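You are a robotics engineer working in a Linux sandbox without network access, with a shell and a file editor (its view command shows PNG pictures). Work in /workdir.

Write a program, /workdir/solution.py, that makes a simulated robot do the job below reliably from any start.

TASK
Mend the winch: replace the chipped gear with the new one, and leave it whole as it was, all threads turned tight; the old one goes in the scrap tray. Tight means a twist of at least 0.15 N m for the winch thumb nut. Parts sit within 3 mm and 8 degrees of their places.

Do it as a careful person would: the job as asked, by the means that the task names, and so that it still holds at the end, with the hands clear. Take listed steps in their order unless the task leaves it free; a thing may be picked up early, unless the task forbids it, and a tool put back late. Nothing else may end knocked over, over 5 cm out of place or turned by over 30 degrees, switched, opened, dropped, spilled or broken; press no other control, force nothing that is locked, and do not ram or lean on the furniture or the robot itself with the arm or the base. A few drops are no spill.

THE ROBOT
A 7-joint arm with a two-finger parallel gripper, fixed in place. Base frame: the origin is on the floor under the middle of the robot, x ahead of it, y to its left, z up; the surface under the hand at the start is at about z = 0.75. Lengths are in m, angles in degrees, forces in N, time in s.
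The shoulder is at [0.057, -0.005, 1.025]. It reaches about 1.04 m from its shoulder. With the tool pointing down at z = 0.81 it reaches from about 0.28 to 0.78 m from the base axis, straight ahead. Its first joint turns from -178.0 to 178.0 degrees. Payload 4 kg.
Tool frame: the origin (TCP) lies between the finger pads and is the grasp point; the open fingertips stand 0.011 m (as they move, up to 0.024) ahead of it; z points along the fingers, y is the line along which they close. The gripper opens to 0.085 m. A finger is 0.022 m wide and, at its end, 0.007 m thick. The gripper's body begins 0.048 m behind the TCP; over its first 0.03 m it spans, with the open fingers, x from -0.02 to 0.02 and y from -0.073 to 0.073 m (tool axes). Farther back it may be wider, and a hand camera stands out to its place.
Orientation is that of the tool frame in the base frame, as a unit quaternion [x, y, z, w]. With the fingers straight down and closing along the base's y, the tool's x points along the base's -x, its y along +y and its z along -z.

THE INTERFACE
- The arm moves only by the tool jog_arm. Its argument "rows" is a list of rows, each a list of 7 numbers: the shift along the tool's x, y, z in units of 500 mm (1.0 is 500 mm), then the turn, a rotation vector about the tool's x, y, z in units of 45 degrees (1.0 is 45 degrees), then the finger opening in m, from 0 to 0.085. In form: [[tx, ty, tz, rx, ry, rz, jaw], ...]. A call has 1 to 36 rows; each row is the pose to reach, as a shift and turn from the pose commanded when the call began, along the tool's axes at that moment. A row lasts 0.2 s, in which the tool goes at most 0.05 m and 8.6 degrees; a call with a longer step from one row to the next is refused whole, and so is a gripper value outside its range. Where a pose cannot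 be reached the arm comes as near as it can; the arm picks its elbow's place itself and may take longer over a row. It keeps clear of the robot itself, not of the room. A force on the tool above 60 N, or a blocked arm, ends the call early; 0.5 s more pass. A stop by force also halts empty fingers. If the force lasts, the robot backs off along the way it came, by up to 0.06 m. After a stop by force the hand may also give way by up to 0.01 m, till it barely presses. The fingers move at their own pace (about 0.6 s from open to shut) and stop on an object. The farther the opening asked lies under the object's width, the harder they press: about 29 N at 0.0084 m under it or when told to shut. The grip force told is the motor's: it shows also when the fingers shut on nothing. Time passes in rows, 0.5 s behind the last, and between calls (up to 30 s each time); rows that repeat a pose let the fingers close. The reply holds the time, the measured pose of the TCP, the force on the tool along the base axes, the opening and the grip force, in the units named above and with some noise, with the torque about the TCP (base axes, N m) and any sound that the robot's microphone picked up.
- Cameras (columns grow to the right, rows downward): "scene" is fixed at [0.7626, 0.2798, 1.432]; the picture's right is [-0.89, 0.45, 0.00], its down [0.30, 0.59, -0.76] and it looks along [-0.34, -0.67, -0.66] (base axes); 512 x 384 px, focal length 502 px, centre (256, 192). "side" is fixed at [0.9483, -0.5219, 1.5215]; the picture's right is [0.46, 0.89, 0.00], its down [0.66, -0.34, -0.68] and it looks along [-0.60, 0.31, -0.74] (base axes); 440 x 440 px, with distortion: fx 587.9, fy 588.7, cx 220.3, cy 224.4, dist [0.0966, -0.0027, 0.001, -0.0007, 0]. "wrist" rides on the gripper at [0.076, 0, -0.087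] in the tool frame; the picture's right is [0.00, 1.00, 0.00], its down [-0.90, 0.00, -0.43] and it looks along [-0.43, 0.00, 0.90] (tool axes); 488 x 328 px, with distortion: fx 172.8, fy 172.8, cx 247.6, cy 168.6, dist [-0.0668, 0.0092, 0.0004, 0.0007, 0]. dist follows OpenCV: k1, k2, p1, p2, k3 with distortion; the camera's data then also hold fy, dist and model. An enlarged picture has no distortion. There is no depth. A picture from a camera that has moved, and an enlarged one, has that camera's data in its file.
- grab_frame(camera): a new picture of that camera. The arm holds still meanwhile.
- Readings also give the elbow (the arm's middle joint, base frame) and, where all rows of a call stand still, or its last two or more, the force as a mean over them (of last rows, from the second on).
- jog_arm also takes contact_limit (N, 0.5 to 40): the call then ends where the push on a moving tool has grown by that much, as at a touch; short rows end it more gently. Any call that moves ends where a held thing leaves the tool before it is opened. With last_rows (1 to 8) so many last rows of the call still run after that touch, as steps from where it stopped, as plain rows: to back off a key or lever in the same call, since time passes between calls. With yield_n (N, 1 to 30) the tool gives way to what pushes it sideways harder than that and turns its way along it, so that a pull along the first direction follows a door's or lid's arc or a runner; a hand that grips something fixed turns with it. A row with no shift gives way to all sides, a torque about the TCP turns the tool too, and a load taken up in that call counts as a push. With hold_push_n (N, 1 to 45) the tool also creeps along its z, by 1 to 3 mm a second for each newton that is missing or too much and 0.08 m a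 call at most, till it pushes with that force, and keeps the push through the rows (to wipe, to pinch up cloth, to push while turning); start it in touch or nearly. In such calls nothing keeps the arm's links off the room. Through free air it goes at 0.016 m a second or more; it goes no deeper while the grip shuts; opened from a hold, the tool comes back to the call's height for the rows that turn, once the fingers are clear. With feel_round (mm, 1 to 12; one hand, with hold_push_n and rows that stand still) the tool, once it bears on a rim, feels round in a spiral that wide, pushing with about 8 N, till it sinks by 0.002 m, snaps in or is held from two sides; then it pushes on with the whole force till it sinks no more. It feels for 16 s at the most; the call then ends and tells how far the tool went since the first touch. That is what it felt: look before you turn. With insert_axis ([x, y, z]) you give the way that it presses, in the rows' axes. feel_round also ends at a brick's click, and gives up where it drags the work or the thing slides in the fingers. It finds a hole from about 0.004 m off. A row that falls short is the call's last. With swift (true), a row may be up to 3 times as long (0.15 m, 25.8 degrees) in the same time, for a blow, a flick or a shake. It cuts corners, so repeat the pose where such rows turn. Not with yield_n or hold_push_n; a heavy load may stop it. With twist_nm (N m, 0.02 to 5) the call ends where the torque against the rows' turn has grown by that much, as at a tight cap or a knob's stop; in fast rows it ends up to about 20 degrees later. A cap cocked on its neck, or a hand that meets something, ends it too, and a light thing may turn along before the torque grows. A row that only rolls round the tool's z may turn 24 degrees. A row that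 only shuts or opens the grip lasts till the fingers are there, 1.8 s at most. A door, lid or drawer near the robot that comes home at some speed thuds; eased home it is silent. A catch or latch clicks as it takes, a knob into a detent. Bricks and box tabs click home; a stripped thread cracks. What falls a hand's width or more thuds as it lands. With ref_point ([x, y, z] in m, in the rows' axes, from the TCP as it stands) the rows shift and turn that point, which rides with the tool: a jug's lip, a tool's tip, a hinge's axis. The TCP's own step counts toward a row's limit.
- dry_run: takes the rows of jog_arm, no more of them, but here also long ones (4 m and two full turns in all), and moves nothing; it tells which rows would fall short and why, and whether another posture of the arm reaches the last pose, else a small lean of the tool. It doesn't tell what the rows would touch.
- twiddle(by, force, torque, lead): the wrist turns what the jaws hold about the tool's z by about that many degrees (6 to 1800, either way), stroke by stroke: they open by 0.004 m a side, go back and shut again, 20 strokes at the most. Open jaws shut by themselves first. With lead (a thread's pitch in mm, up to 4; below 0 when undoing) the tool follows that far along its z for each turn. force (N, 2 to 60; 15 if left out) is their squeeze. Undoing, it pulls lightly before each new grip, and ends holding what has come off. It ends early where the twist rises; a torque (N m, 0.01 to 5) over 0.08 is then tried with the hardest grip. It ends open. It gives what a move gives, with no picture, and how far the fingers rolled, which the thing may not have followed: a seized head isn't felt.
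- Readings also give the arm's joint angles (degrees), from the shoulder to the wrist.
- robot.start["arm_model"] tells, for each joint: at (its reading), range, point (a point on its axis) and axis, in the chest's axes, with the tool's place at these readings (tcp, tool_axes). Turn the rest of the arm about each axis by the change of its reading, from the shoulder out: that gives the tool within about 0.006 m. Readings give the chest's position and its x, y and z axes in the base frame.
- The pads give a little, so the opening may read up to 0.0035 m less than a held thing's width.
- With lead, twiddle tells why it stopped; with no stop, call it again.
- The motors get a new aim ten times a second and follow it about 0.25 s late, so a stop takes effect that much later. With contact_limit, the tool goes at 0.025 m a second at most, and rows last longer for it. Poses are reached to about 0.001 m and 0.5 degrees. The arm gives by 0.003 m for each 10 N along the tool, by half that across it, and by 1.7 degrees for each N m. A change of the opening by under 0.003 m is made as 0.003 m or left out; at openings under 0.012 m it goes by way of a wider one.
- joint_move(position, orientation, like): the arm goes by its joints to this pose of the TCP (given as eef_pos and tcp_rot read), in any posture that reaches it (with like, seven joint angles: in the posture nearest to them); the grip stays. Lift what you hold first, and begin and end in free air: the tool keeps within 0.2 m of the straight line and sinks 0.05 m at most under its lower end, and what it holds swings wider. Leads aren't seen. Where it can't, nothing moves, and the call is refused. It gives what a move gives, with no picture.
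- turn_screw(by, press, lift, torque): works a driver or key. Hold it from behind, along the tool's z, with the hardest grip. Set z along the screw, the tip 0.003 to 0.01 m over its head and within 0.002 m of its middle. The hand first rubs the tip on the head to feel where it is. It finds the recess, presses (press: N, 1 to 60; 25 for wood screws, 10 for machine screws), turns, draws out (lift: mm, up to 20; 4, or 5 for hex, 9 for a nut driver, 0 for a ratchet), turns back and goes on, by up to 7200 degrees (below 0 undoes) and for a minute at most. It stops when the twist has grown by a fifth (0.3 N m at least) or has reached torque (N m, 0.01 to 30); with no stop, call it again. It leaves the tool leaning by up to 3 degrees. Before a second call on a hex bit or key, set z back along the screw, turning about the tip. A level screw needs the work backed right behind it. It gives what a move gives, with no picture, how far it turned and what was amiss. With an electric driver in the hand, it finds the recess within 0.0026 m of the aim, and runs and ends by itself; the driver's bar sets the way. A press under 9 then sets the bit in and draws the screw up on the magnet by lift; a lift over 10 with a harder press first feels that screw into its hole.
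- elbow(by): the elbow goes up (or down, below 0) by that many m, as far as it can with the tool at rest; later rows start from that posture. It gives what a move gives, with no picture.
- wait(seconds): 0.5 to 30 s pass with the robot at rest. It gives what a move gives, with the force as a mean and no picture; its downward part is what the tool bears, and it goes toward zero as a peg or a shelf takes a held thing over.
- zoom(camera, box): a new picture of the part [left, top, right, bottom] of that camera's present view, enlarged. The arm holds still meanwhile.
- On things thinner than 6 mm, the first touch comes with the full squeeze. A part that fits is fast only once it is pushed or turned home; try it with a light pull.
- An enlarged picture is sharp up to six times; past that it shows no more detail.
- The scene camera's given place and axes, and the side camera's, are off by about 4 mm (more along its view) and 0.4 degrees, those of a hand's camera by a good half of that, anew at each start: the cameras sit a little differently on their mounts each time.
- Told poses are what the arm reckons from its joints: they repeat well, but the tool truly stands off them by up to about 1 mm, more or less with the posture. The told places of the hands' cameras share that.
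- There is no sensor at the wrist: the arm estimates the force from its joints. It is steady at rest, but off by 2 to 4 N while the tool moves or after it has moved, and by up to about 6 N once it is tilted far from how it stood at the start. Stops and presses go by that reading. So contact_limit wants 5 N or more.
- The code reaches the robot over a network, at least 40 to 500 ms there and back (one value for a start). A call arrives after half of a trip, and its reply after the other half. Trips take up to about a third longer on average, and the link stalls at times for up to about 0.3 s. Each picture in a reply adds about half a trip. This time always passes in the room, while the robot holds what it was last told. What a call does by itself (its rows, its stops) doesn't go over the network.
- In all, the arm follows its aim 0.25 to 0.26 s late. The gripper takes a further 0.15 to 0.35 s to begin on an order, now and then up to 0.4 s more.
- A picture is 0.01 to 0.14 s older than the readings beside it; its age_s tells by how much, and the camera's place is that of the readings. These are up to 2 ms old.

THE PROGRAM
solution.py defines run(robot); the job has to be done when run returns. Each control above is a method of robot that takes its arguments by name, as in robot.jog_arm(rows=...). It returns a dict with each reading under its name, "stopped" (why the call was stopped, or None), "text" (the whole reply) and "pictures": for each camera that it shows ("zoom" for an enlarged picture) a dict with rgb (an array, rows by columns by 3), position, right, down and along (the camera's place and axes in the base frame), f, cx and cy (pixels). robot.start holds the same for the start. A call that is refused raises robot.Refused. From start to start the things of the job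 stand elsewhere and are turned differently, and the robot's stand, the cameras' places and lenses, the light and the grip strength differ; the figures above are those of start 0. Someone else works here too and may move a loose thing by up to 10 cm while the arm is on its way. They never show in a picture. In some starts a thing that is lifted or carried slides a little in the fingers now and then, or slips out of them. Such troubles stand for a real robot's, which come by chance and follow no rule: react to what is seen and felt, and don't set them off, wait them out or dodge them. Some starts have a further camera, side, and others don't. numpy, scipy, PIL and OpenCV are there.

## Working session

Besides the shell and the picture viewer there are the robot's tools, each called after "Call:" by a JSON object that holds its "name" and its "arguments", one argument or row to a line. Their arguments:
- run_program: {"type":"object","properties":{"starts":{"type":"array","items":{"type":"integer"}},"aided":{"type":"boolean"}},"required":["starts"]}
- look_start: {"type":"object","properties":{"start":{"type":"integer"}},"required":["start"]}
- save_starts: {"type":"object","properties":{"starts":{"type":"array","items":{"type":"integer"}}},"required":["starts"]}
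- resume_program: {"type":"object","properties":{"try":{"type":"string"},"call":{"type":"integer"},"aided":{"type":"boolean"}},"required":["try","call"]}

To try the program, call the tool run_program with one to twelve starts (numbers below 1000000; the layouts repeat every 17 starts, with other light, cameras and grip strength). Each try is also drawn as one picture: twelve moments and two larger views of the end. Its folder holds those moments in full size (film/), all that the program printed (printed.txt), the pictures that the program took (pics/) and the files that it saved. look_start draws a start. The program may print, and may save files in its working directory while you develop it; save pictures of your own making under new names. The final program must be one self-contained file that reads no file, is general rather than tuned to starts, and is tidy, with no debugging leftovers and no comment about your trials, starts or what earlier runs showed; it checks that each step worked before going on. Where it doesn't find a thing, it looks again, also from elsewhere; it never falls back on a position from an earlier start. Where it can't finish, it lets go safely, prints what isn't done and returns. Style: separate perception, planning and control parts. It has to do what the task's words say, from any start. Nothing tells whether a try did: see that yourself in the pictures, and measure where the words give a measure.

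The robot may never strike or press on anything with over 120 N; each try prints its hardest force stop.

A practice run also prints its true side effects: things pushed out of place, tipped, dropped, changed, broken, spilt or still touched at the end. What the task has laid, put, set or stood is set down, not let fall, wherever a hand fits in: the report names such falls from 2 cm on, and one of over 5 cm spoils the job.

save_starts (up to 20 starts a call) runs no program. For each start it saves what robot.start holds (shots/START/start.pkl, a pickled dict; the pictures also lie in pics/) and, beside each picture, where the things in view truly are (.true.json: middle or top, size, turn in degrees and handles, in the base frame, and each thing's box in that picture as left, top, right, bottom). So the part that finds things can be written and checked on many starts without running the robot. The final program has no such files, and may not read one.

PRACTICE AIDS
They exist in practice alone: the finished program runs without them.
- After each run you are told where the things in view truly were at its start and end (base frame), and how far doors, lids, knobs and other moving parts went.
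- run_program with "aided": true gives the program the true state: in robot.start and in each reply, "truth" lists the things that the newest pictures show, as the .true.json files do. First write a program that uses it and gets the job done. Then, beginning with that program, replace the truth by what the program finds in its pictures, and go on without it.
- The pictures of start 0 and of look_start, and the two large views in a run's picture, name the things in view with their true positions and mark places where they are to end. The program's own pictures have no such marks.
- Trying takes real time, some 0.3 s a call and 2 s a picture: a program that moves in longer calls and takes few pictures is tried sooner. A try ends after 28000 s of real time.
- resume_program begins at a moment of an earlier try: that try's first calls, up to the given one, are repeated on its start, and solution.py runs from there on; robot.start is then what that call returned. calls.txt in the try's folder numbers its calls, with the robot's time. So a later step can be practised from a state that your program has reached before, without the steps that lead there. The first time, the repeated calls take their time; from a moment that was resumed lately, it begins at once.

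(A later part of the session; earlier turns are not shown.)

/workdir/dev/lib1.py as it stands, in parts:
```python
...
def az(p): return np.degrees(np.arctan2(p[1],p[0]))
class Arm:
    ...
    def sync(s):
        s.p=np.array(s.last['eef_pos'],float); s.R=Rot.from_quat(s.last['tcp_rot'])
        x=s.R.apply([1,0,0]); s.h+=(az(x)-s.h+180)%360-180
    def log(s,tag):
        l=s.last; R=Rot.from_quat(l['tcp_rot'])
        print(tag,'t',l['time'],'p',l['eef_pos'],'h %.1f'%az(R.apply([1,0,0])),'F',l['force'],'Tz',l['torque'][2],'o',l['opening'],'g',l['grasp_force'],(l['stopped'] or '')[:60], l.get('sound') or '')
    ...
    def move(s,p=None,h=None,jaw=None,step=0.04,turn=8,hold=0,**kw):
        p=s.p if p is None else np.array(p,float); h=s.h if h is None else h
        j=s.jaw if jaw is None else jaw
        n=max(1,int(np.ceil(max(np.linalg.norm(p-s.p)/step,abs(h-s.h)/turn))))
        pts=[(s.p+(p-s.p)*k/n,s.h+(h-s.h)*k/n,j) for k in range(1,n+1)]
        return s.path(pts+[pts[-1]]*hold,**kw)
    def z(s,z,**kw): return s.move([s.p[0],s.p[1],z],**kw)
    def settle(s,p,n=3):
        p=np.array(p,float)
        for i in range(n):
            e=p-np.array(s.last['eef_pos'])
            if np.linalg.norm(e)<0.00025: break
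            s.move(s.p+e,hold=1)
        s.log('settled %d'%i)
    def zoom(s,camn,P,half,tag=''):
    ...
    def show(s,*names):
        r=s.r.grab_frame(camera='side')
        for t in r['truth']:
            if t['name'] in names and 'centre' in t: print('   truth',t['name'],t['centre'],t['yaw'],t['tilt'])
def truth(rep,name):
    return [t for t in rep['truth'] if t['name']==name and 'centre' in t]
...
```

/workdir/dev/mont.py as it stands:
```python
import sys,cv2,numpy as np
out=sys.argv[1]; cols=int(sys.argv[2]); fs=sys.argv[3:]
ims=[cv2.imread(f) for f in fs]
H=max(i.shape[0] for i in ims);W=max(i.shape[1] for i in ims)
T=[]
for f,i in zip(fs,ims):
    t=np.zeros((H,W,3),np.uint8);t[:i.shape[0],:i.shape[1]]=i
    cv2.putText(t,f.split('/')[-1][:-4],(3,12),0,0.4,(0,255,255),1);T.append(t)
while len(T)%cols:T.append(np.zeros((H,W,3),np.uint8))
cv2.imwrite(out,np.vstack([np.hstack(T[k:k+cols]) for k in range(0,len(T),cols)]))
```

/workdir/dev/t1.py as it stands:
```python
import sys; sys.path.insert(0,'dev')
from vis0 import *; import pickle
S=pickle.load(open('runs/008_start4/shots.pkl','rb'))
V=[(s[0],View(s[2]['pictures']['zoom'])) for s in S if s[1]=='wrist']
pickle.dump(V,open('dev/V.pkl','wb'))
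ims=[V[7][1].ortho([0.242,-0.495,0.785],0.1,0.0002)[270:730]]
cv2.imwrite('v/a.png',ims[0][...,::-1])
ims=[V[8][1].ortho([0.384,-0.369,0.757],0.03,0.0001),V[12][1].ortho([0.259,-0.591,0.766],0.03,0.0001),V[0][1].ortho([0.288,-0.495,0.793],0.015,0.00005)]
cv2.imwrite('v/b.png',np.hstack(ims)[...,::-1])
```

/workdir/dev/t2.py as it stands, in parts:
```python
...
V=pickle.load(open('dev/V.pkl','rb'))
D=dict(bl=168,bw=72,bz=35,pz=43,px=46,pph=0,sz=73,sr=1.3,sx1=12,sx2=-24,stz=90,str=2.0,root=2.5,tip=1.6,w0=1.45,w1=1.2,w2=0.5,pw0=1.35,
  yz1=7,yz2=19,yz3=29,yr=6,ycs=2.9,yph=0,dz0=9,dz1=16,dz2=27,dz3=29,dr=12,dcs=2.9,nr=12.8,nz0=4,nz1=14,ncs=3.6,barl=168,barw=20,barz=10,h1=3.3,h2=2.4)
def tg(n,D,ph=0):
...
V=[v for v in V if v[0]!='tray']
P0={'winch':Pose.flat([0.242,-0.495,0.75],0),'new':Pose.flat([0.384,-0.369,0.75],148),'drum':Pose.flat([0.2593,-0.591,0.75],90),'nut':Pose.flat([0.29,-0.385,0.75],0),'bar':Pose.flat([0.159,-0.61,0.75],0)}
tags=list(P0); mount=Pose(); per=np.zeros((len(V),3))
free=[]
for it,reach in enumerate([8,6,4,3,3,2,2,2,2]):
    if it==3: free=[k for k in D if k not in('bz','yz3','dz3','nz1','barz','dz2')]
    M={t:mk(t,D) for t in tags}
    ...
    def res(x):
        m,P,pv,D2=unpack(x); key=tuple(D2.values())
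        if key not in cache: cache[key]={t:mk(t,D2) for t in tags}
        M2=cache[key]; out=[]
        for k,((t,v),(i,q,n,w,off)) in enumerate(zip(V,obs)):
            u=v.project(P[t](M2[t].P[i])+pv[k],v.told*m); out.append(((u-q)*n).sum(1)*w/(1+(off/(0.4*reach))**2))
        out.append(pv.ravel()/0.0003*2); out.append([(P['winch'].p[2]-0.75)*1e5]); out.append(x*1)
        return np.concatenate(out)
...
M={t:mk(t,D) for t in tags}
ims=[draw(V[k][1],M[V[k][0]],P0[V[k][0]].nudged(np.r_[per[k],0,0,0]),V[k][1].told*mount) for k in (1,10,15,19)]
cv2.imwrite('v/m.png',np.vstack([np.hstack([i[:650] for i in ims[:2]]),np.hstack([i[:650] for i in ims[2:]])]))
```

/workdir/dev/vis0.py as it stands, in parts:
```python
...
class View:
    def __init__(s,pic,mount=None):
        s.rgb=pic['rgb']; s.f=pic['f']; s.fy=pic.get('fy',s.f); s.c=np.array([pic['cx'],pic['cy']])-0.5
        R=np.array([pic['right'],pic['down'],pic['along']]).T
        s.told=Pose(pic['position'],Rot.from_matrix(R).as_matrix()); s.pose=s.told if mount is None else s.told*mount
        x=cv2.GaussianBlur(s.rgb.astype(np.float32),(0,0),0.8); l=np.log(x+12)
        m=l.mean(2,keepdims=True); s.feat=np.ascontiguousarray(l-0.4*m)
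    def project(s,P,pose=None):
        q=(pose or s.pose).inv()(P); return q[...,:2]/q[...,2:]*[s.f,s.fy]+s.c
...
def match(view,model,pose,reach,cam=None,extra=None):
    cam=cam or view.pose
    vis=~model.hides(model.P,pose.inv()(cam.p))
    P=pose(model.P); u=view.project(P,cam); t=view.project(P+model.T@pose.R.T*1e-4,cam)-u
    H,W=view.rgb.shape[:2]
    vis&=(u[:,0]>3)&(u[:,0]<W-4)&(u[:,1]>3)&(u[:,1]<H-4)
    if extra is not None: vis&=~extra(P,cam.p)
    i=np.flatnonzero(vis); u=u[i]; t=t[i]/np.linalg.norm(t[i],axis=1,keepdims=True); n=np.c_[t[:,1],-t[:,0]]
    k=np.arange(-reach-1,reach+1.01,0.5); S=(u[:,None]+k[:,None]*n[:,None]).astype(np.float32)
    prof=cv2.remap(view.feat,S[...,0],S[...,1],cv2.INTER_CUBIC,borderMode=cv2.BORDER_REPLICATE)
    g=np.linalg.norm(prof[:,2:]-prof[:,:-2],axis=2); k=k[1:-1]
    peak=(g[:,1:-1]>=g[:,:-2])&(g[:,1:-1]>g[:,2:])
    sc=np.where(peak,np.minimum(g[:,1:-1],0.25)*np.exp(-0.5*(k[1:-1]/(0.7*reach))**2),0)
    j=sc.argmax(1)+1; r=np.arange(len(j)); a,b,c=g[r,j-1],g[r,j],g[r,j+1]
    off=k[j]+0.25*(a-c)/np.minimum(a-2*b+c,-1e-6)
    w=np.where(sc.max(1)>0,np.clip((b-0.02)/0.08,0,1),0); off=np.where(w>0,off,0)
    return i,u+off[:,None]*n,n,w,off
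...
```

View /workdir/v/m.png

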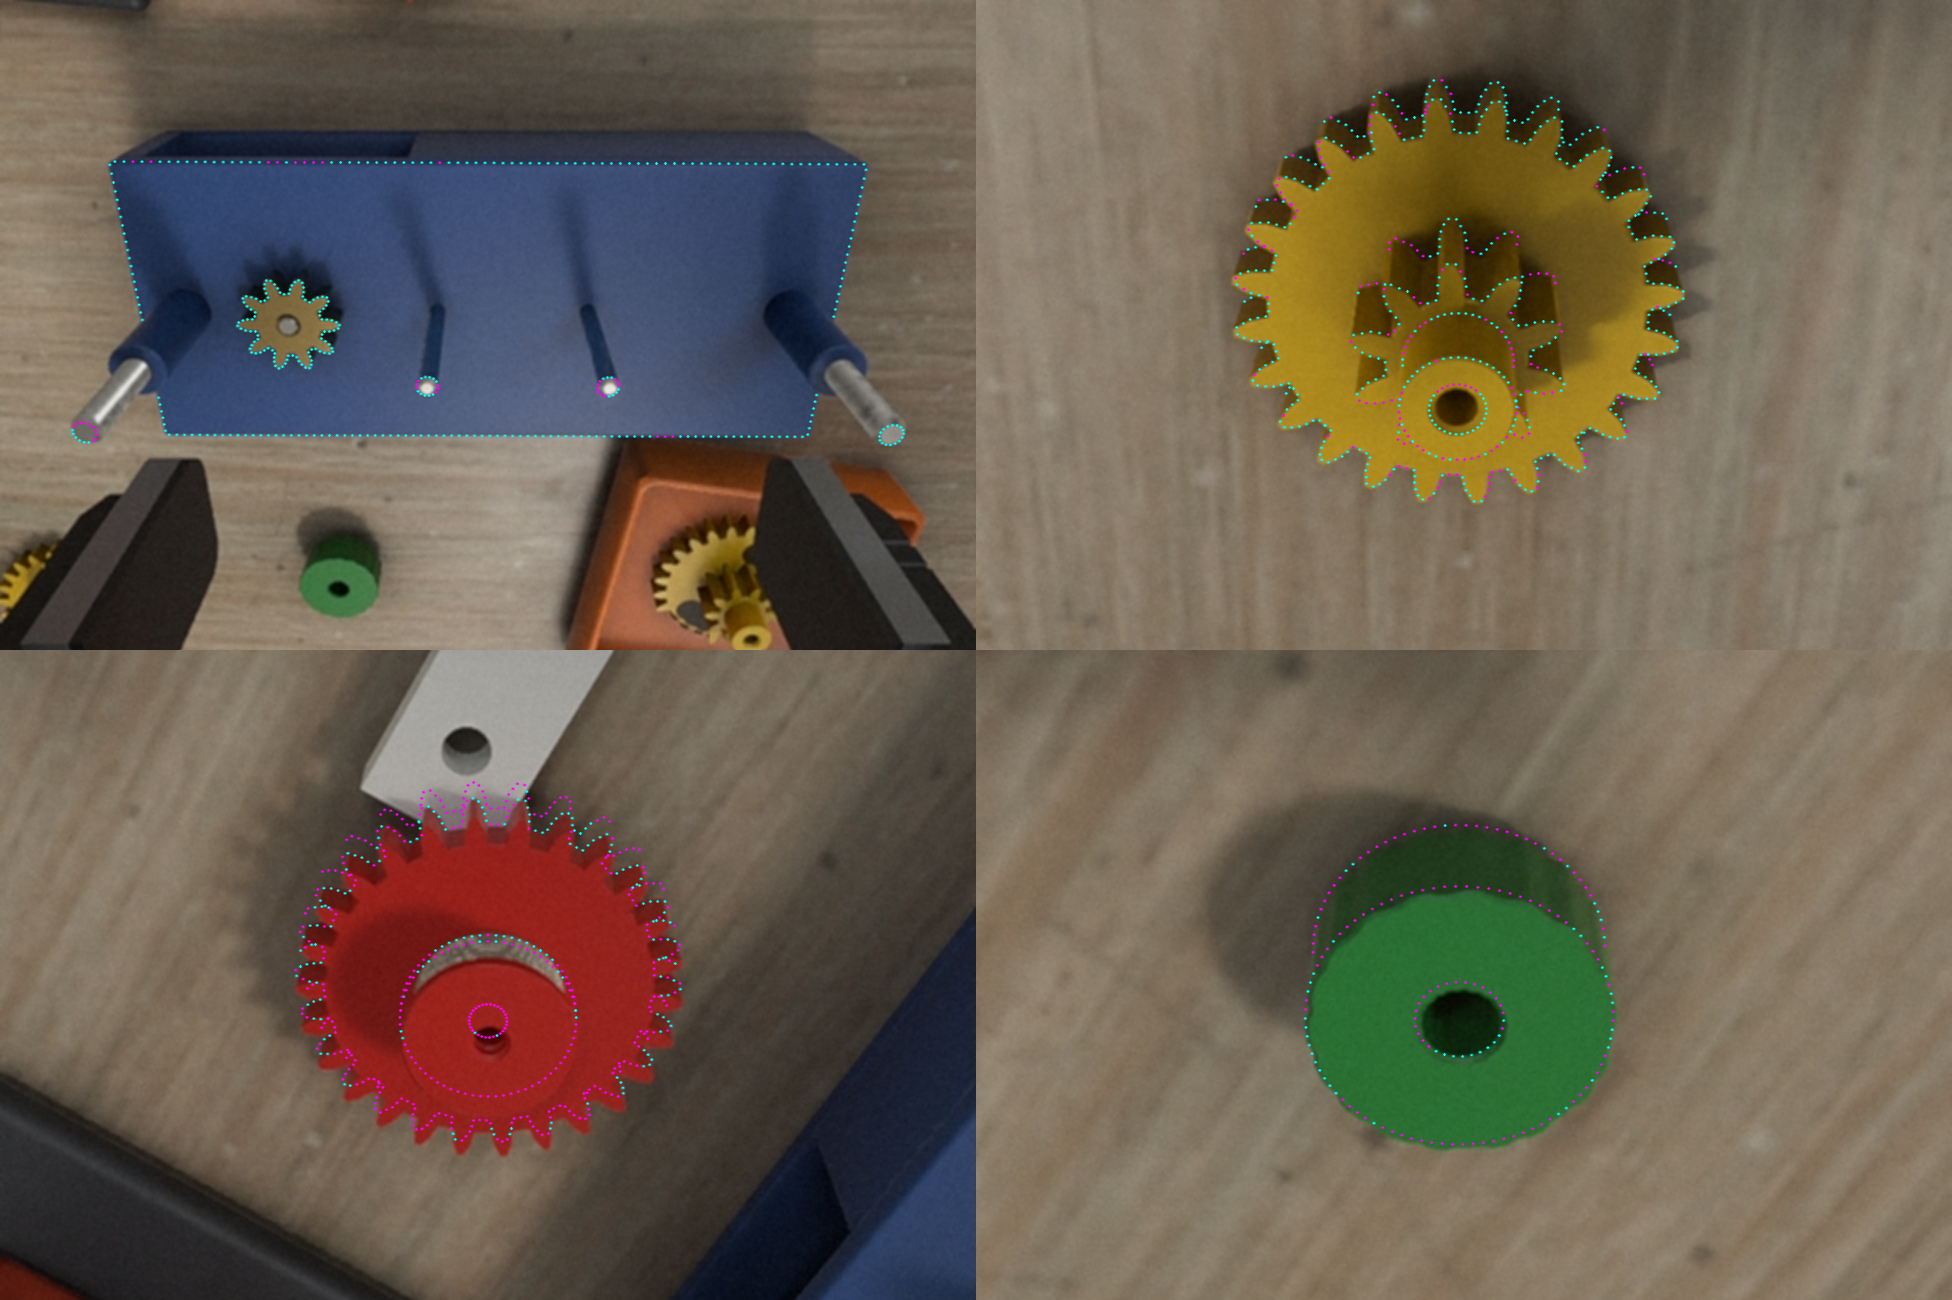

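```bash
cd /workdir; python3 - <<'EOF'
s=open('dev/vis0.py').read()
s=s.replace("""l=np.log(x+12)
        m=l.mean(2,keepdims=True); s.feat=np.ascontiguousarray(l-0.4*m)""","""l=x
        m=l.mean(2,keepdims=True); s.feat=np.ascontiguousarray(l-0.4*m)""")
s=s.replace("g=np.linalg.norm(prof[:,2:]-prof[:,:-2],axis=2);","g=np.linalg.norm(prof[:,2:]-prof[:,:-2],axis=2)/(prof.mean((1,2))[:,None]/0.6+20);")
open('dev/vis0.py','w').write(s)
s=open('dev/t2.py').read()
s=s.replace("if k not in('bz','yz3'","if k not in('yz3'").replace("out.append([(P['winch'].p[2]-0.75)*1e5])","out.append([(P[t].p[2]-0.75)*1e5 for t in tags])")
s=s.replace("if it==3: free","if it==0: free=['bz','pz','sz','stz']\n    if it==3: free").replace("[8,6,4,3,3,2,2,2,2]","[8,8,6,4,4,3,3,2,2,2,2]").replace("bz=35,pz=43","bz=36,pz=45")
open('dev/t2.py','w').write(s)
EOF
python3 dev/t1.py; python3 dev/t2.py
```

```text
mount [ 0.2  -0.6   0.47] [ 0.09 -0.03 -0.04]
winch [ 241.88 -494.27  750.  ] -0.06 0.0
new [ 383.68 -368.37  750.  ] 148.05 0.0
drum [ 258.4  -590.43  750.  ] 89.87 2.0
nut [ 290.29 -384.57  750.  ] 4.82 0.0
bar [ 159.05 -609.49  750.  ] -0.1 0.0
{'bl': 166.97, 'bw': 71.37, 'bz': 36.77, 'pz': 44.73, 'px': 45.93, 'pph': -0.01, 'sz': 72.66, 'sr': 2.03, 'sx1': 12.03, 'sx2': -23.88, 'stz': 89.64, 'str': 2.05, 'root': 2.27, 'tip': 1.75, 'w0': 1.67, 'w1': 1.34, 'w2': 0.52, 'pw0': 1.41, 'yz1': 6.54, 'yz2': 18.57, 'yz3': 29.0, 'yr': 5.9, 'ycs': 2.83, 'yph': 0.07, 'dz0': 8.53, 'dz1': 15.05, 'dz2': 27.0, 'dz3': 29.0, 'dr': 11.93, 'dcs': 2.62, 'nr': 12.87, 'nz0': 3.75, 'nz1': 14.0, 'ncs': 3.24, 'barl': 168.44, 'barw': 20.19, 'barz': 10.0, 'h1': 3.28, 'h2': 2.42}
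[[-0.1  -0.08 -0.27  0.16  0.12  0.09  0.08 -0.01  0.26  0.34 -0.07 -0.53  0.24  0.41 -0.13 -0.52 -0.09 -0.08 -0.01  0.18  0.01  0.15 -0.16]
 [ 0.19  0.12 -0.32 -0.28 -0.41  0.06  0.22  0.42 -0.19  0.33  0.29 -0.43 -0.46  0.41  0.33 -0.28  0.22 -0.26 -0.17  0.21  0.01  0.33 -0.33]
 [-0.09 -0.01 -0.1  -0.03  0.14 -0.01 -0.06  0.16  0.01 -0.05  0.06 -0.42  0.   -0.02  0.13 -0.29  0.01 -0.03  0.02  0.18  0.13  0.17  0.09]]
```

View /workdir/v/m.png

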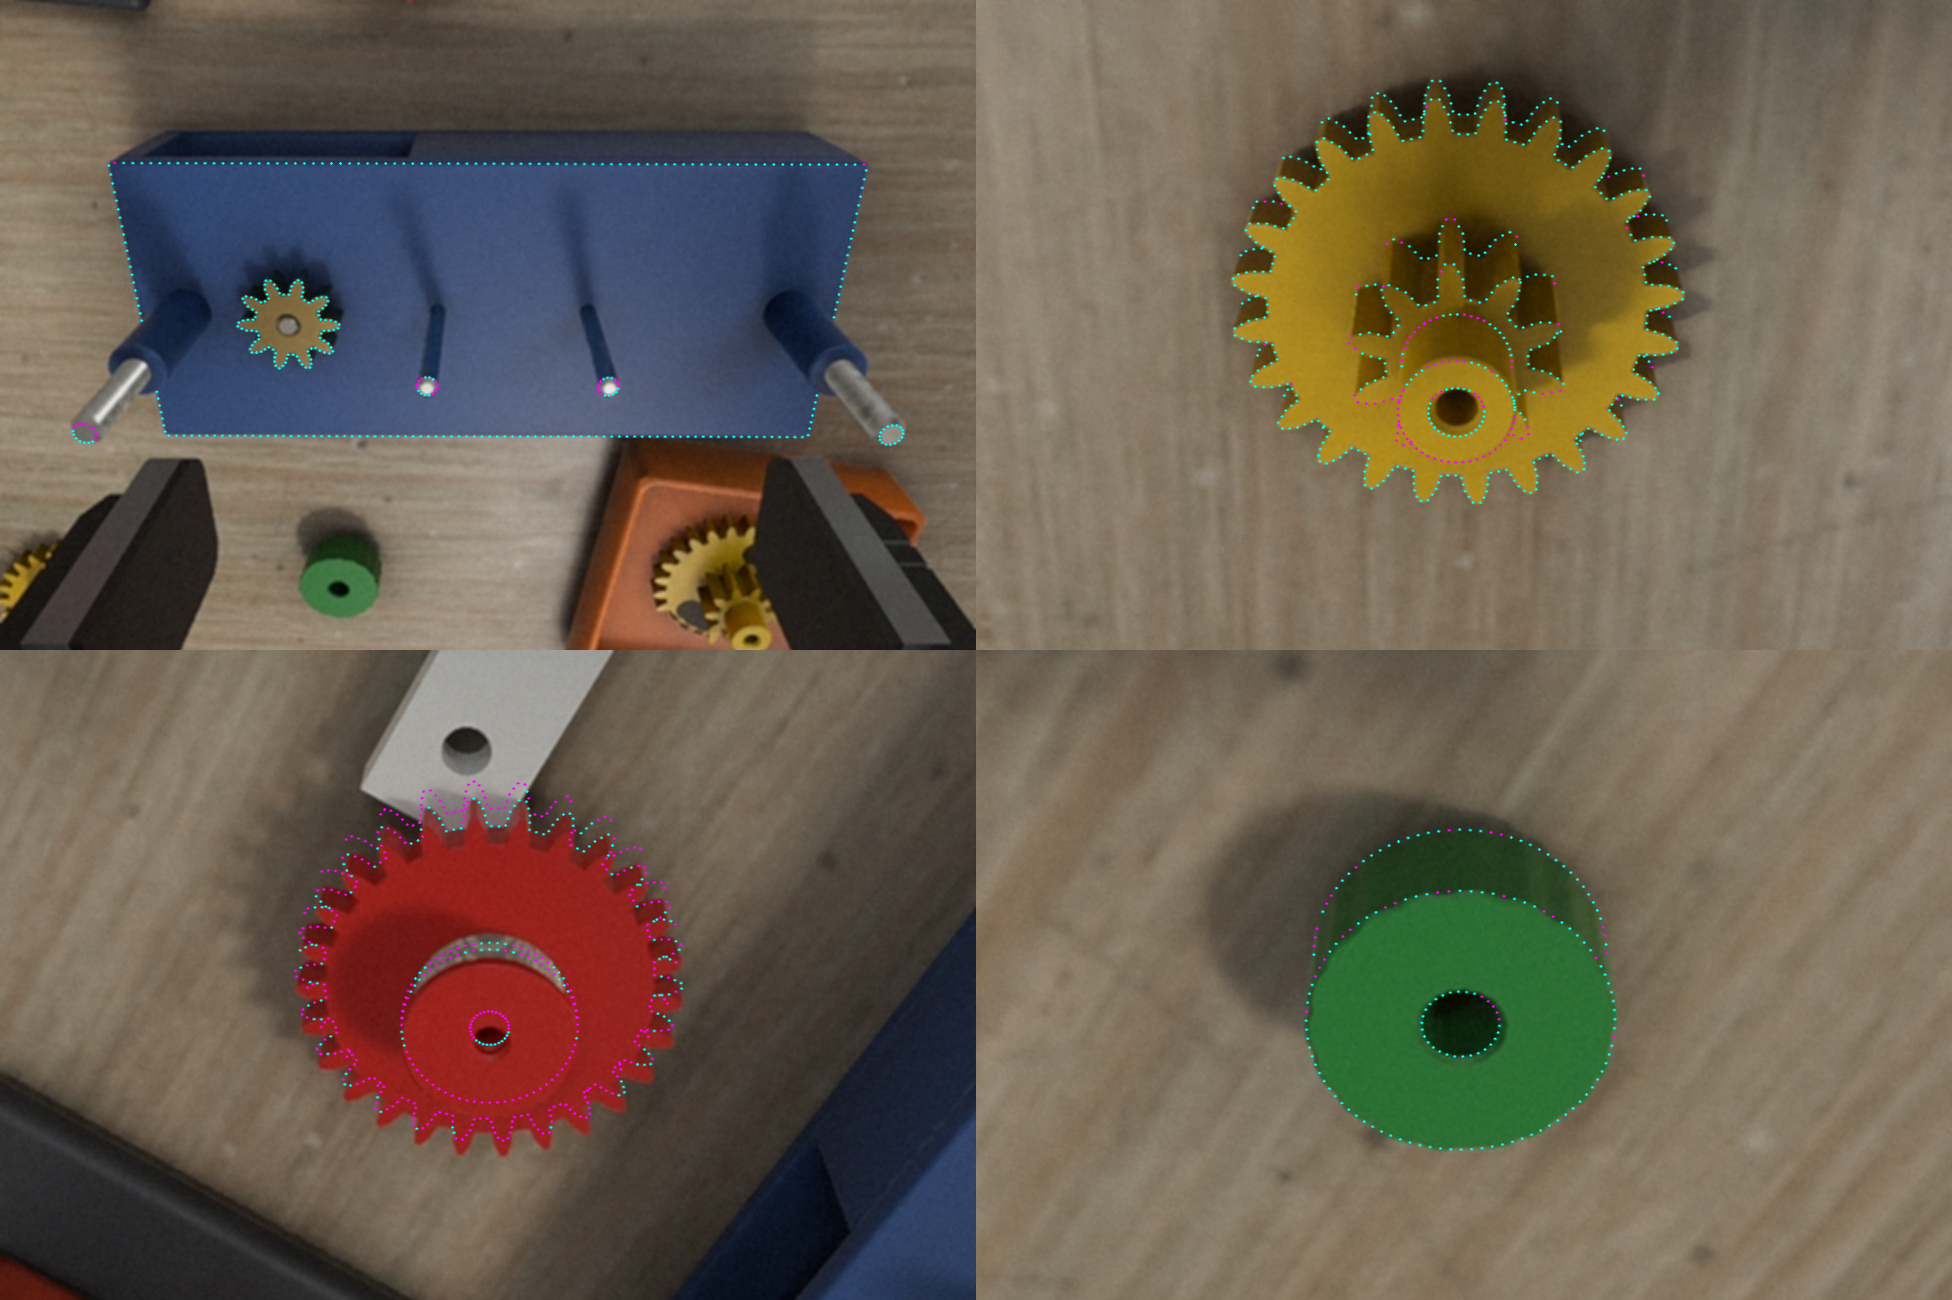

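```bash
cd /workdir; sed -i "s/dz0=9,dz1=16/dz0=11,dz1=18/; s/free=\['bz','pz','sz','stz'\]/free=['bz','pz','sz','stz','dz0','dz1']/; s/\[0.2593,-0.591,0.75\]/[0.2593,-0.5905,0.75]/; s/\[8,8,6,4,4,3,3,2,2,2,2\]/[8,8,8,8,6,6,4,4,3,3,2,2,2,2]/; s/if it==3/if it==6/; s/for k in (1,10,15,19)/for k in (12,13,14,15)/" dev/t2.py; python3 dev/t2.py; python3 -c "
import cv2; i=cv2.imread('v/m.png'); cv2.imwrite('v/m.png',cv2.resize(i,None,fx=0.6,fy=0.6,interpolation=cv2.INTER_AREA))"
```

```text
mount [ 0.06 -0.66  0.25] [ 0.11 -0.02 -0.02]
winch [ 241.91 -494.31  750.  ] -0.07 0.0
new [ 383.84 -368.13  750.  ] 148.03 0.0
drum [ 259.   -589.94  750.  ] 89.85 2.31
nut [ 290.4 -384.6  750. ] 4.48 0.0
bar [ 159.18 -609.59  750.  ] -0.11 0.0
{'bl': 167.26, 'bw': 71.49, 'bz': 36.6, 'pz': 44.6, 'px': 46.0, 'pph': -0.04, 'sz': 72.6, 'sr': 2.03, 'sx1': 12.05, 'sx2': -23.91, 'stz': 89.72, 'str': 2.06, 'root': 2.32, 'tip': 1.7, 'w0': 1.65, 'w1': 1.32, 'w2': 0.5, 'pw0': 1.42, 'yz1': 6.71, 'yz2': 18.74, 'yz3': 29.0, 'yr': 5.86, 'ycs': 2.9, 'yph': 0.03, 'dz0': 9.66, 'dz1': 16.14, 'dz2': 27.0, 'dz3': 29.0, 'dr': 11.86, 'dcs': 2.88, 'nr': 12.88, 'nz0': 3.68, 'nz1': 14.0, 'ncs': 3.22, 'barl': 168.59, 'barw': 20.21, 'barz': 10.0, 'h1': 3.28, 'h2': 2.42}
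[[-0.04 -0.   -0.1   0.26  0.   -0.09 -0.06  0.03  0.36  0.41  0.03 -0.81  0.09 -0.08 -0.32  0.31 -0.1  -0.01  0.01  0.1  -0.02  0.13 -0.11]
 [ 0.01  0.07 -0.19 -0.14 -0.15  0.01  0.17  0.23  0.14  0.19  0.17 -0.51 -0.08  0.01 -0.04  0.11  0.08 -0.15 -0.04  0.11 -0.12  0.26 -0.14]
 [-0.06 -0.01 -0.07 -0.02  0.17 -0.03 -0.07  0.09  0.06  0.1   0.14 -0.6  -0.16 -0.16  0.03  0.1  -0.01 -0.02  0.01  0.11  0.14  0.16  0.09]]
```

View /workdir/v/m.png

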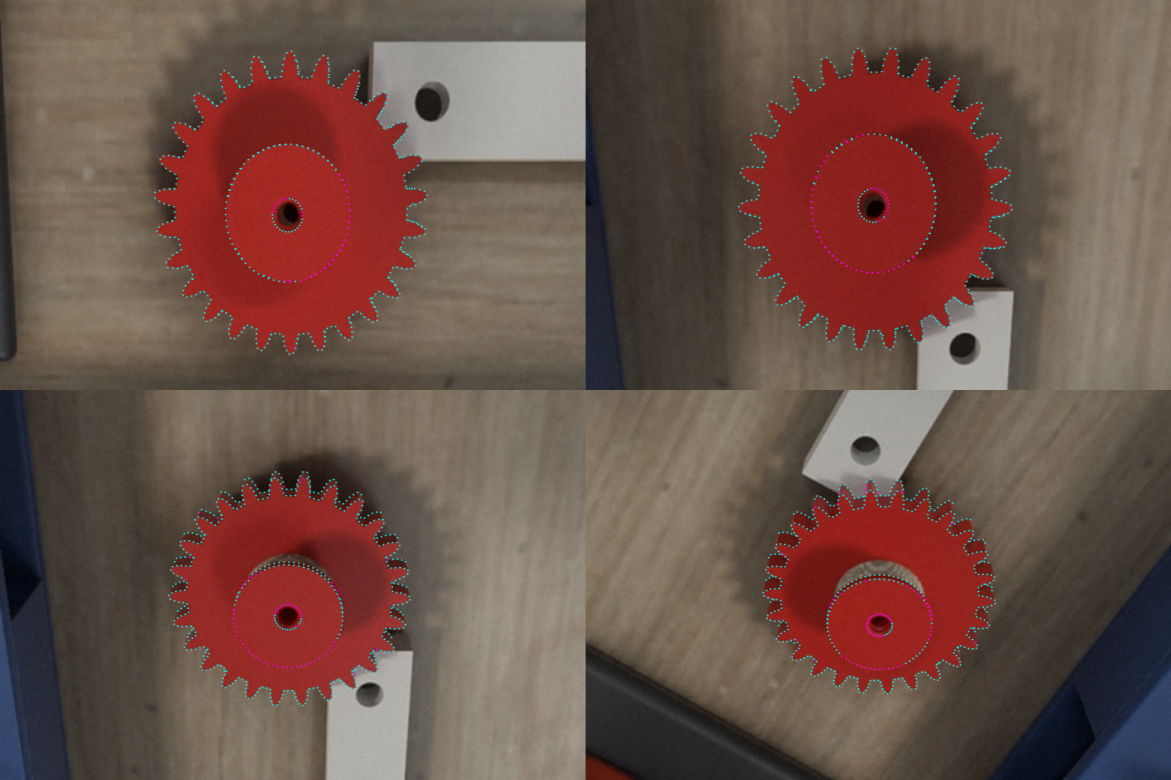

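```bash
cd /workdir; tail -1 runs/008_start4/calls.txt; cat dev/lib1.py > solution.py; cat >> solution.py <<'EOF'
def run(robot):
    a=Arm(robot)
    G=np.array([0.3838,-0.3683]); S=np.array([0.2539,-0.4943])
    a.move([*G,0.89],-2,jaw=0.035); a.z(0.794,hold=1,step=0.02); a.settle([*G,0.794]); a.move(jaw=0); a.log('grip')
    a.z(0.895); a.zoom('wrist',[*G,0.865],55,'new held'); a.shots[-1]+=(a.last,)
    a.move([*S,0.895],0)
    for off in ([0,0],[0.0008,0],[0,0.0014],[-0.002,0],[0,-0.0028]):
        a.z(0.872); a.move([*(S+off),0.870],hold=1); a.settle([*(S+off),0.870])
        a.z(0.850,step=0.002,contact_limit=8); a.log(f'off {off}'); a.show('new gear')
        a.z(0.872,step=0.003,contact_limit=15)
        a.zoom('wrist',[*S,0.84],55,'new held'); a.shots[-1]+=(a.last,)
    a.move([*S,0.870],hold=1); a.settle([*S,0.870])
    a.z(0.845,step=0.002,contact_limit=8)
    for h in (7.5,5,3.5,2,0):
        a.move(h=h,hold=1); a.z(0.826,step=0.002,contact_limit=6); a.log(f'phase {h}'); a.show('new gear')
        if h: a.z(0.845,step=0.003,contact_limit=15)
    a.move(jaw=0.035); a.z(0.89); a.show('new gear')
    a.move([S[0]-0.04,S[1],0.88],hold=1); a.zoom('wrist',[*S,0.8],60,'new seated');a.shots[-1]+=(a.last,)
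    a.zoom('side',[*S,0.8],40,'x')
EOF
```

```text
287 438.9 s zoom
```

Call:
{"name": "resume_program", "arguments": {
  "try": "008_start4",
  "call": 287,
  "aided": true
}}

```text
start 4: the program ran to its end; ended at 528 s after 86 calls; force stops 0; side effects: none; picture: runs/009_start4/film.png
truly, at the start (base frame, m): new gear middle [0.384, -0.369, 0.764], turned 148.0 degrees; drum gear middle [0.218, -0.495, 0.8], turned 180.0 degrees; bridge bar middle [0.242, -0.495, 0.821], turned 180.0 degrees; winch thumb nut middle [0.314, -0.495, 0.833], turned 180.0 degrees; winch thumb nut middle [0.17, -0.495, 0.833], turned 180.0 degrees; chipped gear middle [0.254, -0.495, 0.8], turned 180.0 degrees; scrap tray top [0.162, -0.382, 0.754], turned 171.0 degrees; scrap tray middle [0.162, -0.382, 0.762], turned 171.0 degrees; dynamo crank middle [0.336, -0.607, 0.818], turned to 0.0 degrees (shut 0.0, open 360.0); hand dynamo middle [0.37, -0.61, 0.773], turned 175.0 degrees; propeller middle [0.221, -0.739, 0.81], turned -172.0 degrees; fan switch middle [0.127, -0.763, 0.776], turned to -14.0 degrees (shut -14.0, open 14.0)
truly, at the end (base frame, m): new gear middle [0.254, -0.495, 0.808], turned 157.0 degrees; drum gear middle [0.259, -0.591, 0.765], turned 180.0 degrees; bridge bar middle [0.159, -0.61, 0.755], turned 180.0 degrees; winch thumb nut middle [0.29, -0.385, 0.757], turned -102.0 degrees; winch thumb nut middle [0.06, -0.52, 0.757], turned -75.0 degrees; chipped gear middle [0.161, -0.383, 0.768], turned 180.0 degrees; scrap tray top [0.162, -0.382, 0.754], turned 171.0 degrees; scrap tray middle [0.162, -0.382, 0.762], turned 171.0 degrees; dynamo crank middle [0.336, -0.607, 0.818], turned to 0.0 degrees (shut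 0.0, open 360.0); hand dynamo middle [0.37, -0.61, 0.773], turned 175.0 degrees; propeller middle [0.221, -0.739, 0.81], turned -172.0 degrees; fan switch middle [0.127, -0.763, 0.776], turned to -14.0 degrees (shut -14.0, open 14.0); fan second spring middle [0.162, -0.776, 0.768], slid to 0.0084 (shut 0.0, open 0.009); battery fan model middle [0.185, -0.785, 0.786], turned -172.0 degrees; double-a battery middle [0.18, -0.798, 0.768], turned -82.0 degrees; double-a battery middle [0.166, -0.804, 0.768], turned 98.0 degrees
truly, parts that move: dynamo crank turns from 0 (shut) to 360 (open) degrees: 0 at the start, 0 to 0 on the way, 0 at the end; fan switch turns from -14 (shut) to 14 (open) degrees: -14 at the start, -14 to -14 on the way, -14 at the end; fan second spring slides from 0 (shut) to 9 (open) mm: 8.4 at the start, 8.4 to 8.4 on the way, 8.4 at the end
692] h 0.2 F [2.4, -3.4, -0.4] Tz 0.2 o 0.0117 g 33.5  
off [0, 0] t 458.2 p [0.254, -0.4948, 0.8498] h 0.2 F [1.5, -5.3, -0.3] Tz 0.06 o 0.0117 g 33.7  
   truth new gear [0.254, -0.495, 0.821] 151.0 0
settled 2 t 465.2 p [0.2544, -0.4945, 0.8698] h 0.2 F [0.1, -3.1, -0.7] Tz 0.26 o 0.0117 g 33.8  
off [0.0008, 0] t 468.0 p [0.254, -0.4946, 0.8505] h 0.1 F [-1.3, -5.6, 1.7] Tz 0.19 o 0.0112 g 34.1  
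   truth new gear [0.254, -0.495, 0.821] 153.0 1
settled 2 t 475.0 p [0.2545, -0.4937, 0.8699] h 0.2 F [-0.3, -1.3, -1.1] Tz 0.02 o 0.0112 g 33.3  
off [0, 0.0014] t 477.5 p [0.2541, -0.4945, 0.8503] h 0.1 F [-1.6, -5.0, 0.4] Tz 0.25 o 0.0112 g 33.5  
   truth new gear [0.254, -0.495, 0.821] 153.0 1
settled 2 t 484.5 p [0.2519, -0.4947, 0.8704] h 0.2 F [-0.9, -2.0, 0.5] Tz -0.05 o 0.0112 g 33.6  
off [-0.002, 0] t 486.2 p [0.2518, -0.4947, 0.8666] h 0.2 F [0.0, -1.4, 0.5] Tz 0.15 o 0.0112 g 34.3 stopped in row 6: the force on the tool changed by as much a 
   truth new gear [0.252, -0.495, 0.838] 154.0 1
settled 2 t 492.1 p [0.2542, -0.4969, 0.8697] h 0.2 F [-0.2, -1.7, -0.3] Tz 0.11 o 0.0112 g 33.8  
off [0, -0.0028] t 493.8 p [0.2535, -0.4974, 0.8666] h 0.2 F [0.6, -2.4, 0.1] Tz 0.14 o 0.0112 g 33.6 stopped in row 6: the force on the tool changed by as much a 
   truth new gear [0.253, -0.498, 0.838] 154.0 1
settled 2 t 498.8 p [0.2544, -0.4943, 0.8695] h 0.2 F [-0.3, -1.9, -2.1] Tz 0.04 o 0.0112 g 34.0  
phase 7.5 t 505.7 p [0.2543, -0.4947, 0.8296] h 7.5 F [-0.1, -1.7, 0.5] Tz -0.07 o 0.0112 g 34.3 stopped in row 10: the force on the tool changed by as much  
   truth new gear [0.254, -0.495, 0.801] 163.0 0
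phase 5 t 510.7 p [0.2542, -0.495, 0.8355] h 5.3 F [0.2, -4.1, -1.3] Tz 0.23 o 0.0112 g 34.3 stopped in row 8: the force on the tool changed by as much a 
   truth new gear [0.254, -0.495, 0.807] 162.0 1
phase 3.5 t 515.1 p [0.2539, -0.4944, 0.8367] h 3.1 F [0.9, -3.1, 1.7] Tz 0.1 o 0.0112 g 33.9 stopped in row 7: the force on the tool changed by as much a 
   truth new gear [0.254, -0.495, 0.808] 160.0 1
phase 2 t 519.4 p [0.2543, -0.4948, 0.8372] h 2.1 F [0.5, -3.0, 0.6] Tz 0.01 o 0.0112 g 33.6 stopped in row 7: the force on the tool changed by as much a 
   truth new gear [0.254, -0.495, 0.808] 159.0 1
phase 0 t 523.6 p [0.2541, -0.4949, 0.837] h 0.2 F [1.4, -3.6, 0.3] Tz 0.13 o 0.0112 g 33.7 stopped in row 7: the force on the tool changed by as much a 
   truth new gear [0.254, -0.495, 0.808] 157.0 1
   truth new gear [0.254, -0.495, 0.808] 157.0 1
```

```bash
cd /workdir; d=$(ls -d runs/* | tail -1); grep -v settled $d/printed.txt; python3 dev/mont.py v/m.png 4 $(ls $d/pics/*zoom*.png | tail -8 )
```

```text
grip t 448.0 p [0.3844, -0.3683, 0.7938] h -1.7 F [0.1, -2.9, -0.6] Tz 0.17 o 0.0117 g 34.0  
off [0, 0] t 458.2 p [0.254, -0.4948, 0.8498] h 0.2 F [1.5, -5.3, -0.3] Tz 0.06 o 0.0117 g 33.7  
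   truth new gear [0.254, -0.495, 0.821] 151.0 0
off [0.0008, 0] t 468.0 p [0.254, -0.4946, 0.8505] h 0.1 F [-1.3, -5.6, 1.7] Tz 0.19 o 0.0112 g 34.1  
   truth new gear [0.254, -0.495, 0.821] 153.0 1
off [0, 0.0014] t 477.5 p [0.2541, -0.4945, 0.8503] h 0.1 F [-1.6, -5.0, 0.4] Tz 0.25 o 0.0112 g 33.5  
   truth new gear [0.254, -0.495, 0.821] 153.0 1
off [-0.002, 0] t 486.2 p [0.2518, -0.4947, 0.8666] h 0.2 F [0.0, -1.4, 0.5] Tz 0.15 o 0.0112 g 34.3 stopped in row 6: the force on the tool changed by as much a 
   truth new gear [0.252, -0.495, 0.838] 154.0 1
off [0, -0.0028] t 493.8 p [0.2535, -0.4974, 0.8666] h 0.2 F [0.6, -2.4, 0.1] Tz 0.14 o 0.0112 g 33.6 stopped in row 6: the force on the tool changed by as much a 
   truth new gear [0.253, -0.498, 0.838] 154.0 1
phase 7.5 t 505.7 p [0.2543, -0.4947, 0.8296] h 7.5 F [-0.1, -1.7, 0.5] Tz -0.07 o 0.0112 g 34.3 stopped in row 10: the force on the tool changed by as much  
   truth new gear [0.254, -0.495, 0.801] 163.0 0
phase 5 t 510.7 p [0.2542, -0.495, 0.8355] h 5.3 F [0.2, -4.1, -1.3] Tz 0.23 o 0.0112 g 34.3 stopped in row 8: the force on the tool changed by as much a 
   truth new gear [0.254, -0.495, 0.807] 162.0 1
phase 3.5 t 515.1 p [0.2539, -0.4944, 0.8367] h 3.1 F [0.9, -3.1, 1.7] Tz 0.1 o 0.0112 g 33.9 stopped in row 7: the force on the tool changed by as much a 
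   truth new gear [0.254, -0.495, 0.808] 160.0 1
phase 2 t 519.4 p [0.2543, -0.4948, 0.8372] h 2.1 F [0.5, -3.0, 0.6] Tz 0.01 o 0.0112 g 33.6 stopped in row 7: the force on the tool changed by as much a 
   truth new gear [0.254, -0.495, 0.808] 159.0 1
phase 0 t 523.6 p [0.2541, -0.4949, 0.837] h 0.2 F [1.4, -3.6, 0.3] Tz 0.13 o 0.0112 g 33.7 stopped in row 7: the force on the tool changed by as much a 
   truth new gear [0.254, -0.495, 0.808] 157.0 1
   truth new gear [0.254, -0.495, 0.808] 157.0 1
```

```bash
cd /workdir; tail -1 runs/009_start4/calls.txt; cat dev/lib1.py > solution.py; cat >> solution.py <<'EOF'
def run(robot):
    a=Arm(robot)
    S=np.array([0.2539,-0.4945]); D=np.array([0.218,-0.4945]); C=np.array([0.242,-0.4945])
    def shot(P,half,tag): a.zoom('wrist',P,half,tag); a.shots[-1]+=(a.last,)
    a.z(0.89); a.move([*S,0.89],0); a.z(0.838,step=0.01,hold=1); a.settle([*S,0.838]); a.move(jaw=0); a.log('regrip')
    shot([*S,0.81],55,'new held on teeth')
    a.move(h=16,turn=1.5,hold_push_n=4); a.log('pushturn'); a.sync(); a.show('new gear')
    a.z(0.826,step=0.002,contact_limit=6); a.log('down'); a.show('new gear')
    a.move(jaw=0.035); a.z(0.89); a.show('new gear')
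    a.move([S[0]-0.04,S[1],0.88],0,hold=1); shot([*S,0.8],60,'new seated')
    r=robot.grab_frame(camera='side'); yaw=truth(r,'new gear')[0]['yaw']
    dy=-((yaw-180+18)%36-18)*10/26
    G=np.array([0.259,-0.5900])
    a.move([*G,0.89],0,jaw=0.04); a.z(0.794,step=0.02,hold=1); a.settle([*G,0.794]); a.move(jaw=0); a.log('drum grip')
    a.z(0.895); shot([*G,0.865],55,'drum held'); a.show('drum gear')
    a.move([*D,0.895],dy); a.z(0.870,hold=1); a.settle([*D,0.870]); a.z(0.826,step=0.002,contact_limit=6); a.log('drum down'); a.show('drum gear','new gear')
    if a.last['eef_pos'][2]>0.833:
        a.move(h=a.h+16,turn=1.5,hold_push_n=4); a.log('pushturn'); a.sync(); a.z(0.826,step=0.002,contact_limit=6); a.log('drum down');a.show('drum gear','new gear')
    shot([*D,0.8],55,'drum held seated')
    a.move(jaw=0.04); a.z(0.89); a.show('drum gear','new gear')
    B=np.array([0.1592,-0.6096])
    a.move([*B,0.89],0); a.z(0.7755,step=0.02,hold=1); a.settle([*B,0.7755]); a.move(jaw=0); a.log('bar grip')
    a.z(0.89); shot([*B,0.87],150,'bar held'); a.show('bridge bar')
    a.move([*C,0.89]); a.z(0.869,hold=1); a.settle([*C,0.869]); a.z(0.838,step=0.002,contact_limit=8); a.log('bar down'); a.show('bridge bar')
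    a.move(jaw=0.04); a.z(0.89); a.show('bridge bar')
    N=np.array([0.2904,-0.3846]); T=np.array([0.314,-0.4945]); A=az(T)
    a.move([*N,0.89],A+150); a.z(0.7775,step=0.02,hold=1); a.settle([*N,0.7775]); a.move(jaw=0); a.log('nut grip')
    a.z(0.89); shot([*N,0.87],45,'nut held')
    a.move([*T,0.89]); a.z(0.871,hold=1); a.settle([*T,0.871]); a.z(0.854,step=0.002,contact_limit=6); a.log('nut down'); a.show('winch thumb nut')
    for i in range(10):
        z=a.p[2]
        if i: a.move(jaw=0.015)
        a.move([*a.p[:2],z-0.00083],h=A-150,turn=8.5,twist_nm=0.25); a.log('turned'); a.show('winch thumb nut')
        if a.last['stopped']: break
        a.move(jaw=0.038); a.move(h=A+150,turn=22)
    print(a.last['text'])
    for i in range(14):
        a.move(h=a.h-1.5,hold=2); a.log('more'); print('  ',a.last['torque'],[k for k in a.last if 'sound' in k or 'mean' in k],a.last['text'].split('chest axes')[1][50:]); 
    a.show('winch thumb nut')
EOF
```

```text
373 527.6 s zoom
```

Call:
{"name": "resume_program", "arguments": {
  "try": "009_start4",
  "call": 373,
  "aided": true
}}

```text
start 4: the program ran to its end; ended at 636 s after 91 calls; force stops 0; side effects: winch nut0 is still touched; picture: runs/010_start4/film.png
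truly, at the start (base frame, m): new gear middle [0.384, -0.369, 0.764], turned 148.0 degrees; drum gear middle [0.218, -0.495, 0.8], turned 180.0 degrees; bridge bar middle [0.242, -0.495, 0.821], turned 180.0 degrees; winch thumb nut middle [0.314, -0.495, 0.833], turned 180.0 degrees; winch thumb nut middle [0.17, -0.495, 0.833], turned 180.0 degrees; chipped gear middle [0.254, -0.495, 0.8], turned 180.0 degrees; scrap tray top [0.162, -0.382, 0.754], turned 171.0 degrees; scrap tray middle [0.162, -0.382, 0.762], turned 171.0 degrees; dynamo crank middle [0.336, -0.607, 0.818], turned to 0.0 degrees (shut 0.0, open 360.0); hand dynamo middle [0.37, -0.61, 0.773], turned 175.0 degrees; propeller middle [0.221, -0.739, 0.81], turned -172.0 degrees; fan switch middle [0.127, -0.763, 0.776], turned to -14.0 degrees (shut -14.0, open 14.0)
truly, at the end (base frame, m): new gear middle [0.254, -0.495, 0.8], turned 168.0 degrees; drum gear middle [0.218, -0.495, 0.8], turned -175.0 degrees; bridge bar middle [0.242, -0.495, 0.821], turned 180.0 degrees; winch thumb nut middle [0.314, -0.495, 0.838], turned -131.0 degrees; winch thumb nut middle [0.06, -0.52, 0.757], turned -75.0 degrees; chipped gear middle [0.161, -0.383, 0.768], turned 180.0 degrees; scrap tray top [0.162, -0.382, 0.754], turned 171.0 degrees; dynamo crank middle [0.336, -0.607, 0.818], turned to 0.0 degrees (shut 0.0, open 360.0); hand dynamo middle [0.37, -0.61, 0.773], turned 175.0 degrees; scrap tray middle [0.162, -0.382, 0.762], turned 171.0 degrees; propeller middle [0.221, -0.739, 0.81], turned -172.0 degrees; propeller middle [0.34, -0.808, 0.812], turned 138.0 degrees; battery fan model middle [0.185, -0.785, 0.786], turned -172.0 degrees; fan switch middle [0.127, -0.763, 0.776], turned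 to -14.0 degrees (shut -14.0, open 14.0); plywood board middle [0.62, -0.4, 0.754], turned 166.0 degrees; double-a battery middle [0.18, -0.798, 0.768], turned -82.0 degrees
truly, parts that move: dynamo crank turns from 0 (shut) to 360 (open) degrees: 0 at the start, 0 to 0 on the way, 0 at the end; fan switch turns from -14 (shut) to 14 (open) degrees: -14 at the start, -14 to -14 on the way, -14 at the end; fan second spring slides from 0 (shut) to 9 (open) mm: 8.4 at the start, 8.4 to 8.4 on the way, 8.4 at the end

eef_pos: [0.3133, -0.4954, 0.8586]
tcp_rot: [0.978, 0.207, 0.0, 0.0]
force: [0.9, -3.1, -1.2]
torque: [0.49, 0.29, 0.14]
opening: 0.0253
grasp_force: 30.5
joint angles: [-93.1, 62.5, -69.6, 76.7, 58.0, 78.7, 48.6]
elbow: [0.03, -0.3699, 1.224]
joints allow a turn about the tool's z of: [300.0, -130.0]
chest position: [-0.0, 0.0001, 1.0249]
chest axes: [[1.0, 0.0, 0.0], [0.0, 1.0, 0.0], [0.0, 0.0, 1.0]]
stopped in row 9: the torque grew by the amount asked; the commanded pose is now the measured one
more t 620.9 p [0.3133, -0.4953, 0.8586] h 22.6 F [1.7, -2.7, -1.8] Tz 0.08 o 0.0253 g 30.1  
   [0.38, 0.2, 0.08] ['mean force'] 0]]
more t 622.1 p [0.3133, -0.4953, 0.8586] h 21.3 F [1.4, -2.0, -1.6] Tz 0.06 o 0.0253 g 30.1  
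   [0.36, 0.09, 0.06] ['mean force'] 0]]
more t 623.4 p [0.3133, -0.4953, 0.8585] h 19.5 F [0.2, -2.2, -1.5] Tz 0.11 o 0.0253 g 30.1  
   [0.39, -0.12, 0.11] ['mean force'] 0]]
more t 624.6 p [0.3133, -0.4953, 0.8585] h 18.2 F [0.7, -2.0, -1.7] Tz 0.11 o 0.0253 g 30.6  
   [0.42, 0.05, 0.11] ['mean force'] 0]]
more t 625.7 p [0.3133, -0.4953, 0.8585] h 16.7 F [1.0, -1.9, -2.3] Tz 0.16 o 0.0253 g 30.8  
   [0.45, 0.16, 0.16] ['mean force'] 0]]
more t 626.9 p [0.3133, -0.4953, 0.8585] h 15.4 F [0.6, -1.7, -2.2] Tz 0.18 o 0.0253 g 30.2  
   [0.33, 0.13, 0.18] ['mean force'] 0]]
more t 628.1 p [0.3133, -0.4953, 0.8585] h 13.6 F [1.0, -2.3, -2.5] Tz 0.12 o 0.0253 g 30.4  
   [0.33, 0.16, 0.12] ['mean force'] 0]]
more t 629.2 p [0.3133, -0.4953, 0.8585] h 12.1 F [1.3, -3.4, -2.5] Tz 0.22 o 0.0253 g 30.6  
   [0.55, 0.28, 0.22] ['mean force'] 0]]
more t 630.4 p [0.3133, -0.4953, 0.8585] h 10.8 F [1.2, -3.0, -2.0] Tz 0.14 o 0.0253 g 30.6  
   [0.54, 0.24, 0.14] ['mean force'] 0]]
more t 631.5 p [0.3133, -0.4953, 0.8585] h 9.1 F [1.6, -1.7, -1.8] Tz 0.18 o 0.0253 g 30.1  
   [0.3, 0.18, 0.18] ['mean force'] 0]]
more t 632.7 p [0.3133, -0.4953, 0.8585] h 7.8 F [2.2, -2.0, -1.9] Tz 0.23 o 0.0253 g 30.7  
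   [0.44, 0.22, 0.23] ['mean force'] 0]]
more t 633.9 p [0.3133, -0.4953, 0.8585] h 6.3 F [1.6, -2.6, -1.2] Tz 0.26 o 0.0253 g 30.9  
   [0.39, 0.14, 0.26] ['mean force'] 0]]
more t 635.0 p [0.3133, -0.4952, 0.8585] h 4.6 F [1.7, -2.0, -1.7] Tz 0.29 o 0.0253 g 30.5  
   [0.37, 0.29, 0.29] ['mean force'] 0]]
more t 636.2 p [0.3133, -0.4952, 0.8585] h 3.3 F [1.0, -1.7, -1.5] Tz 0.28 o 0.0253 g 30.2  
   [0.23, 0.25, 0.28] ['mean force'] 0]]
   truth winch thumb nut [0.314, -0.495, 0.838] -131.0 0
   truth winch thumb nut [0.06, -0.52, 0.757] -75.0 0
```

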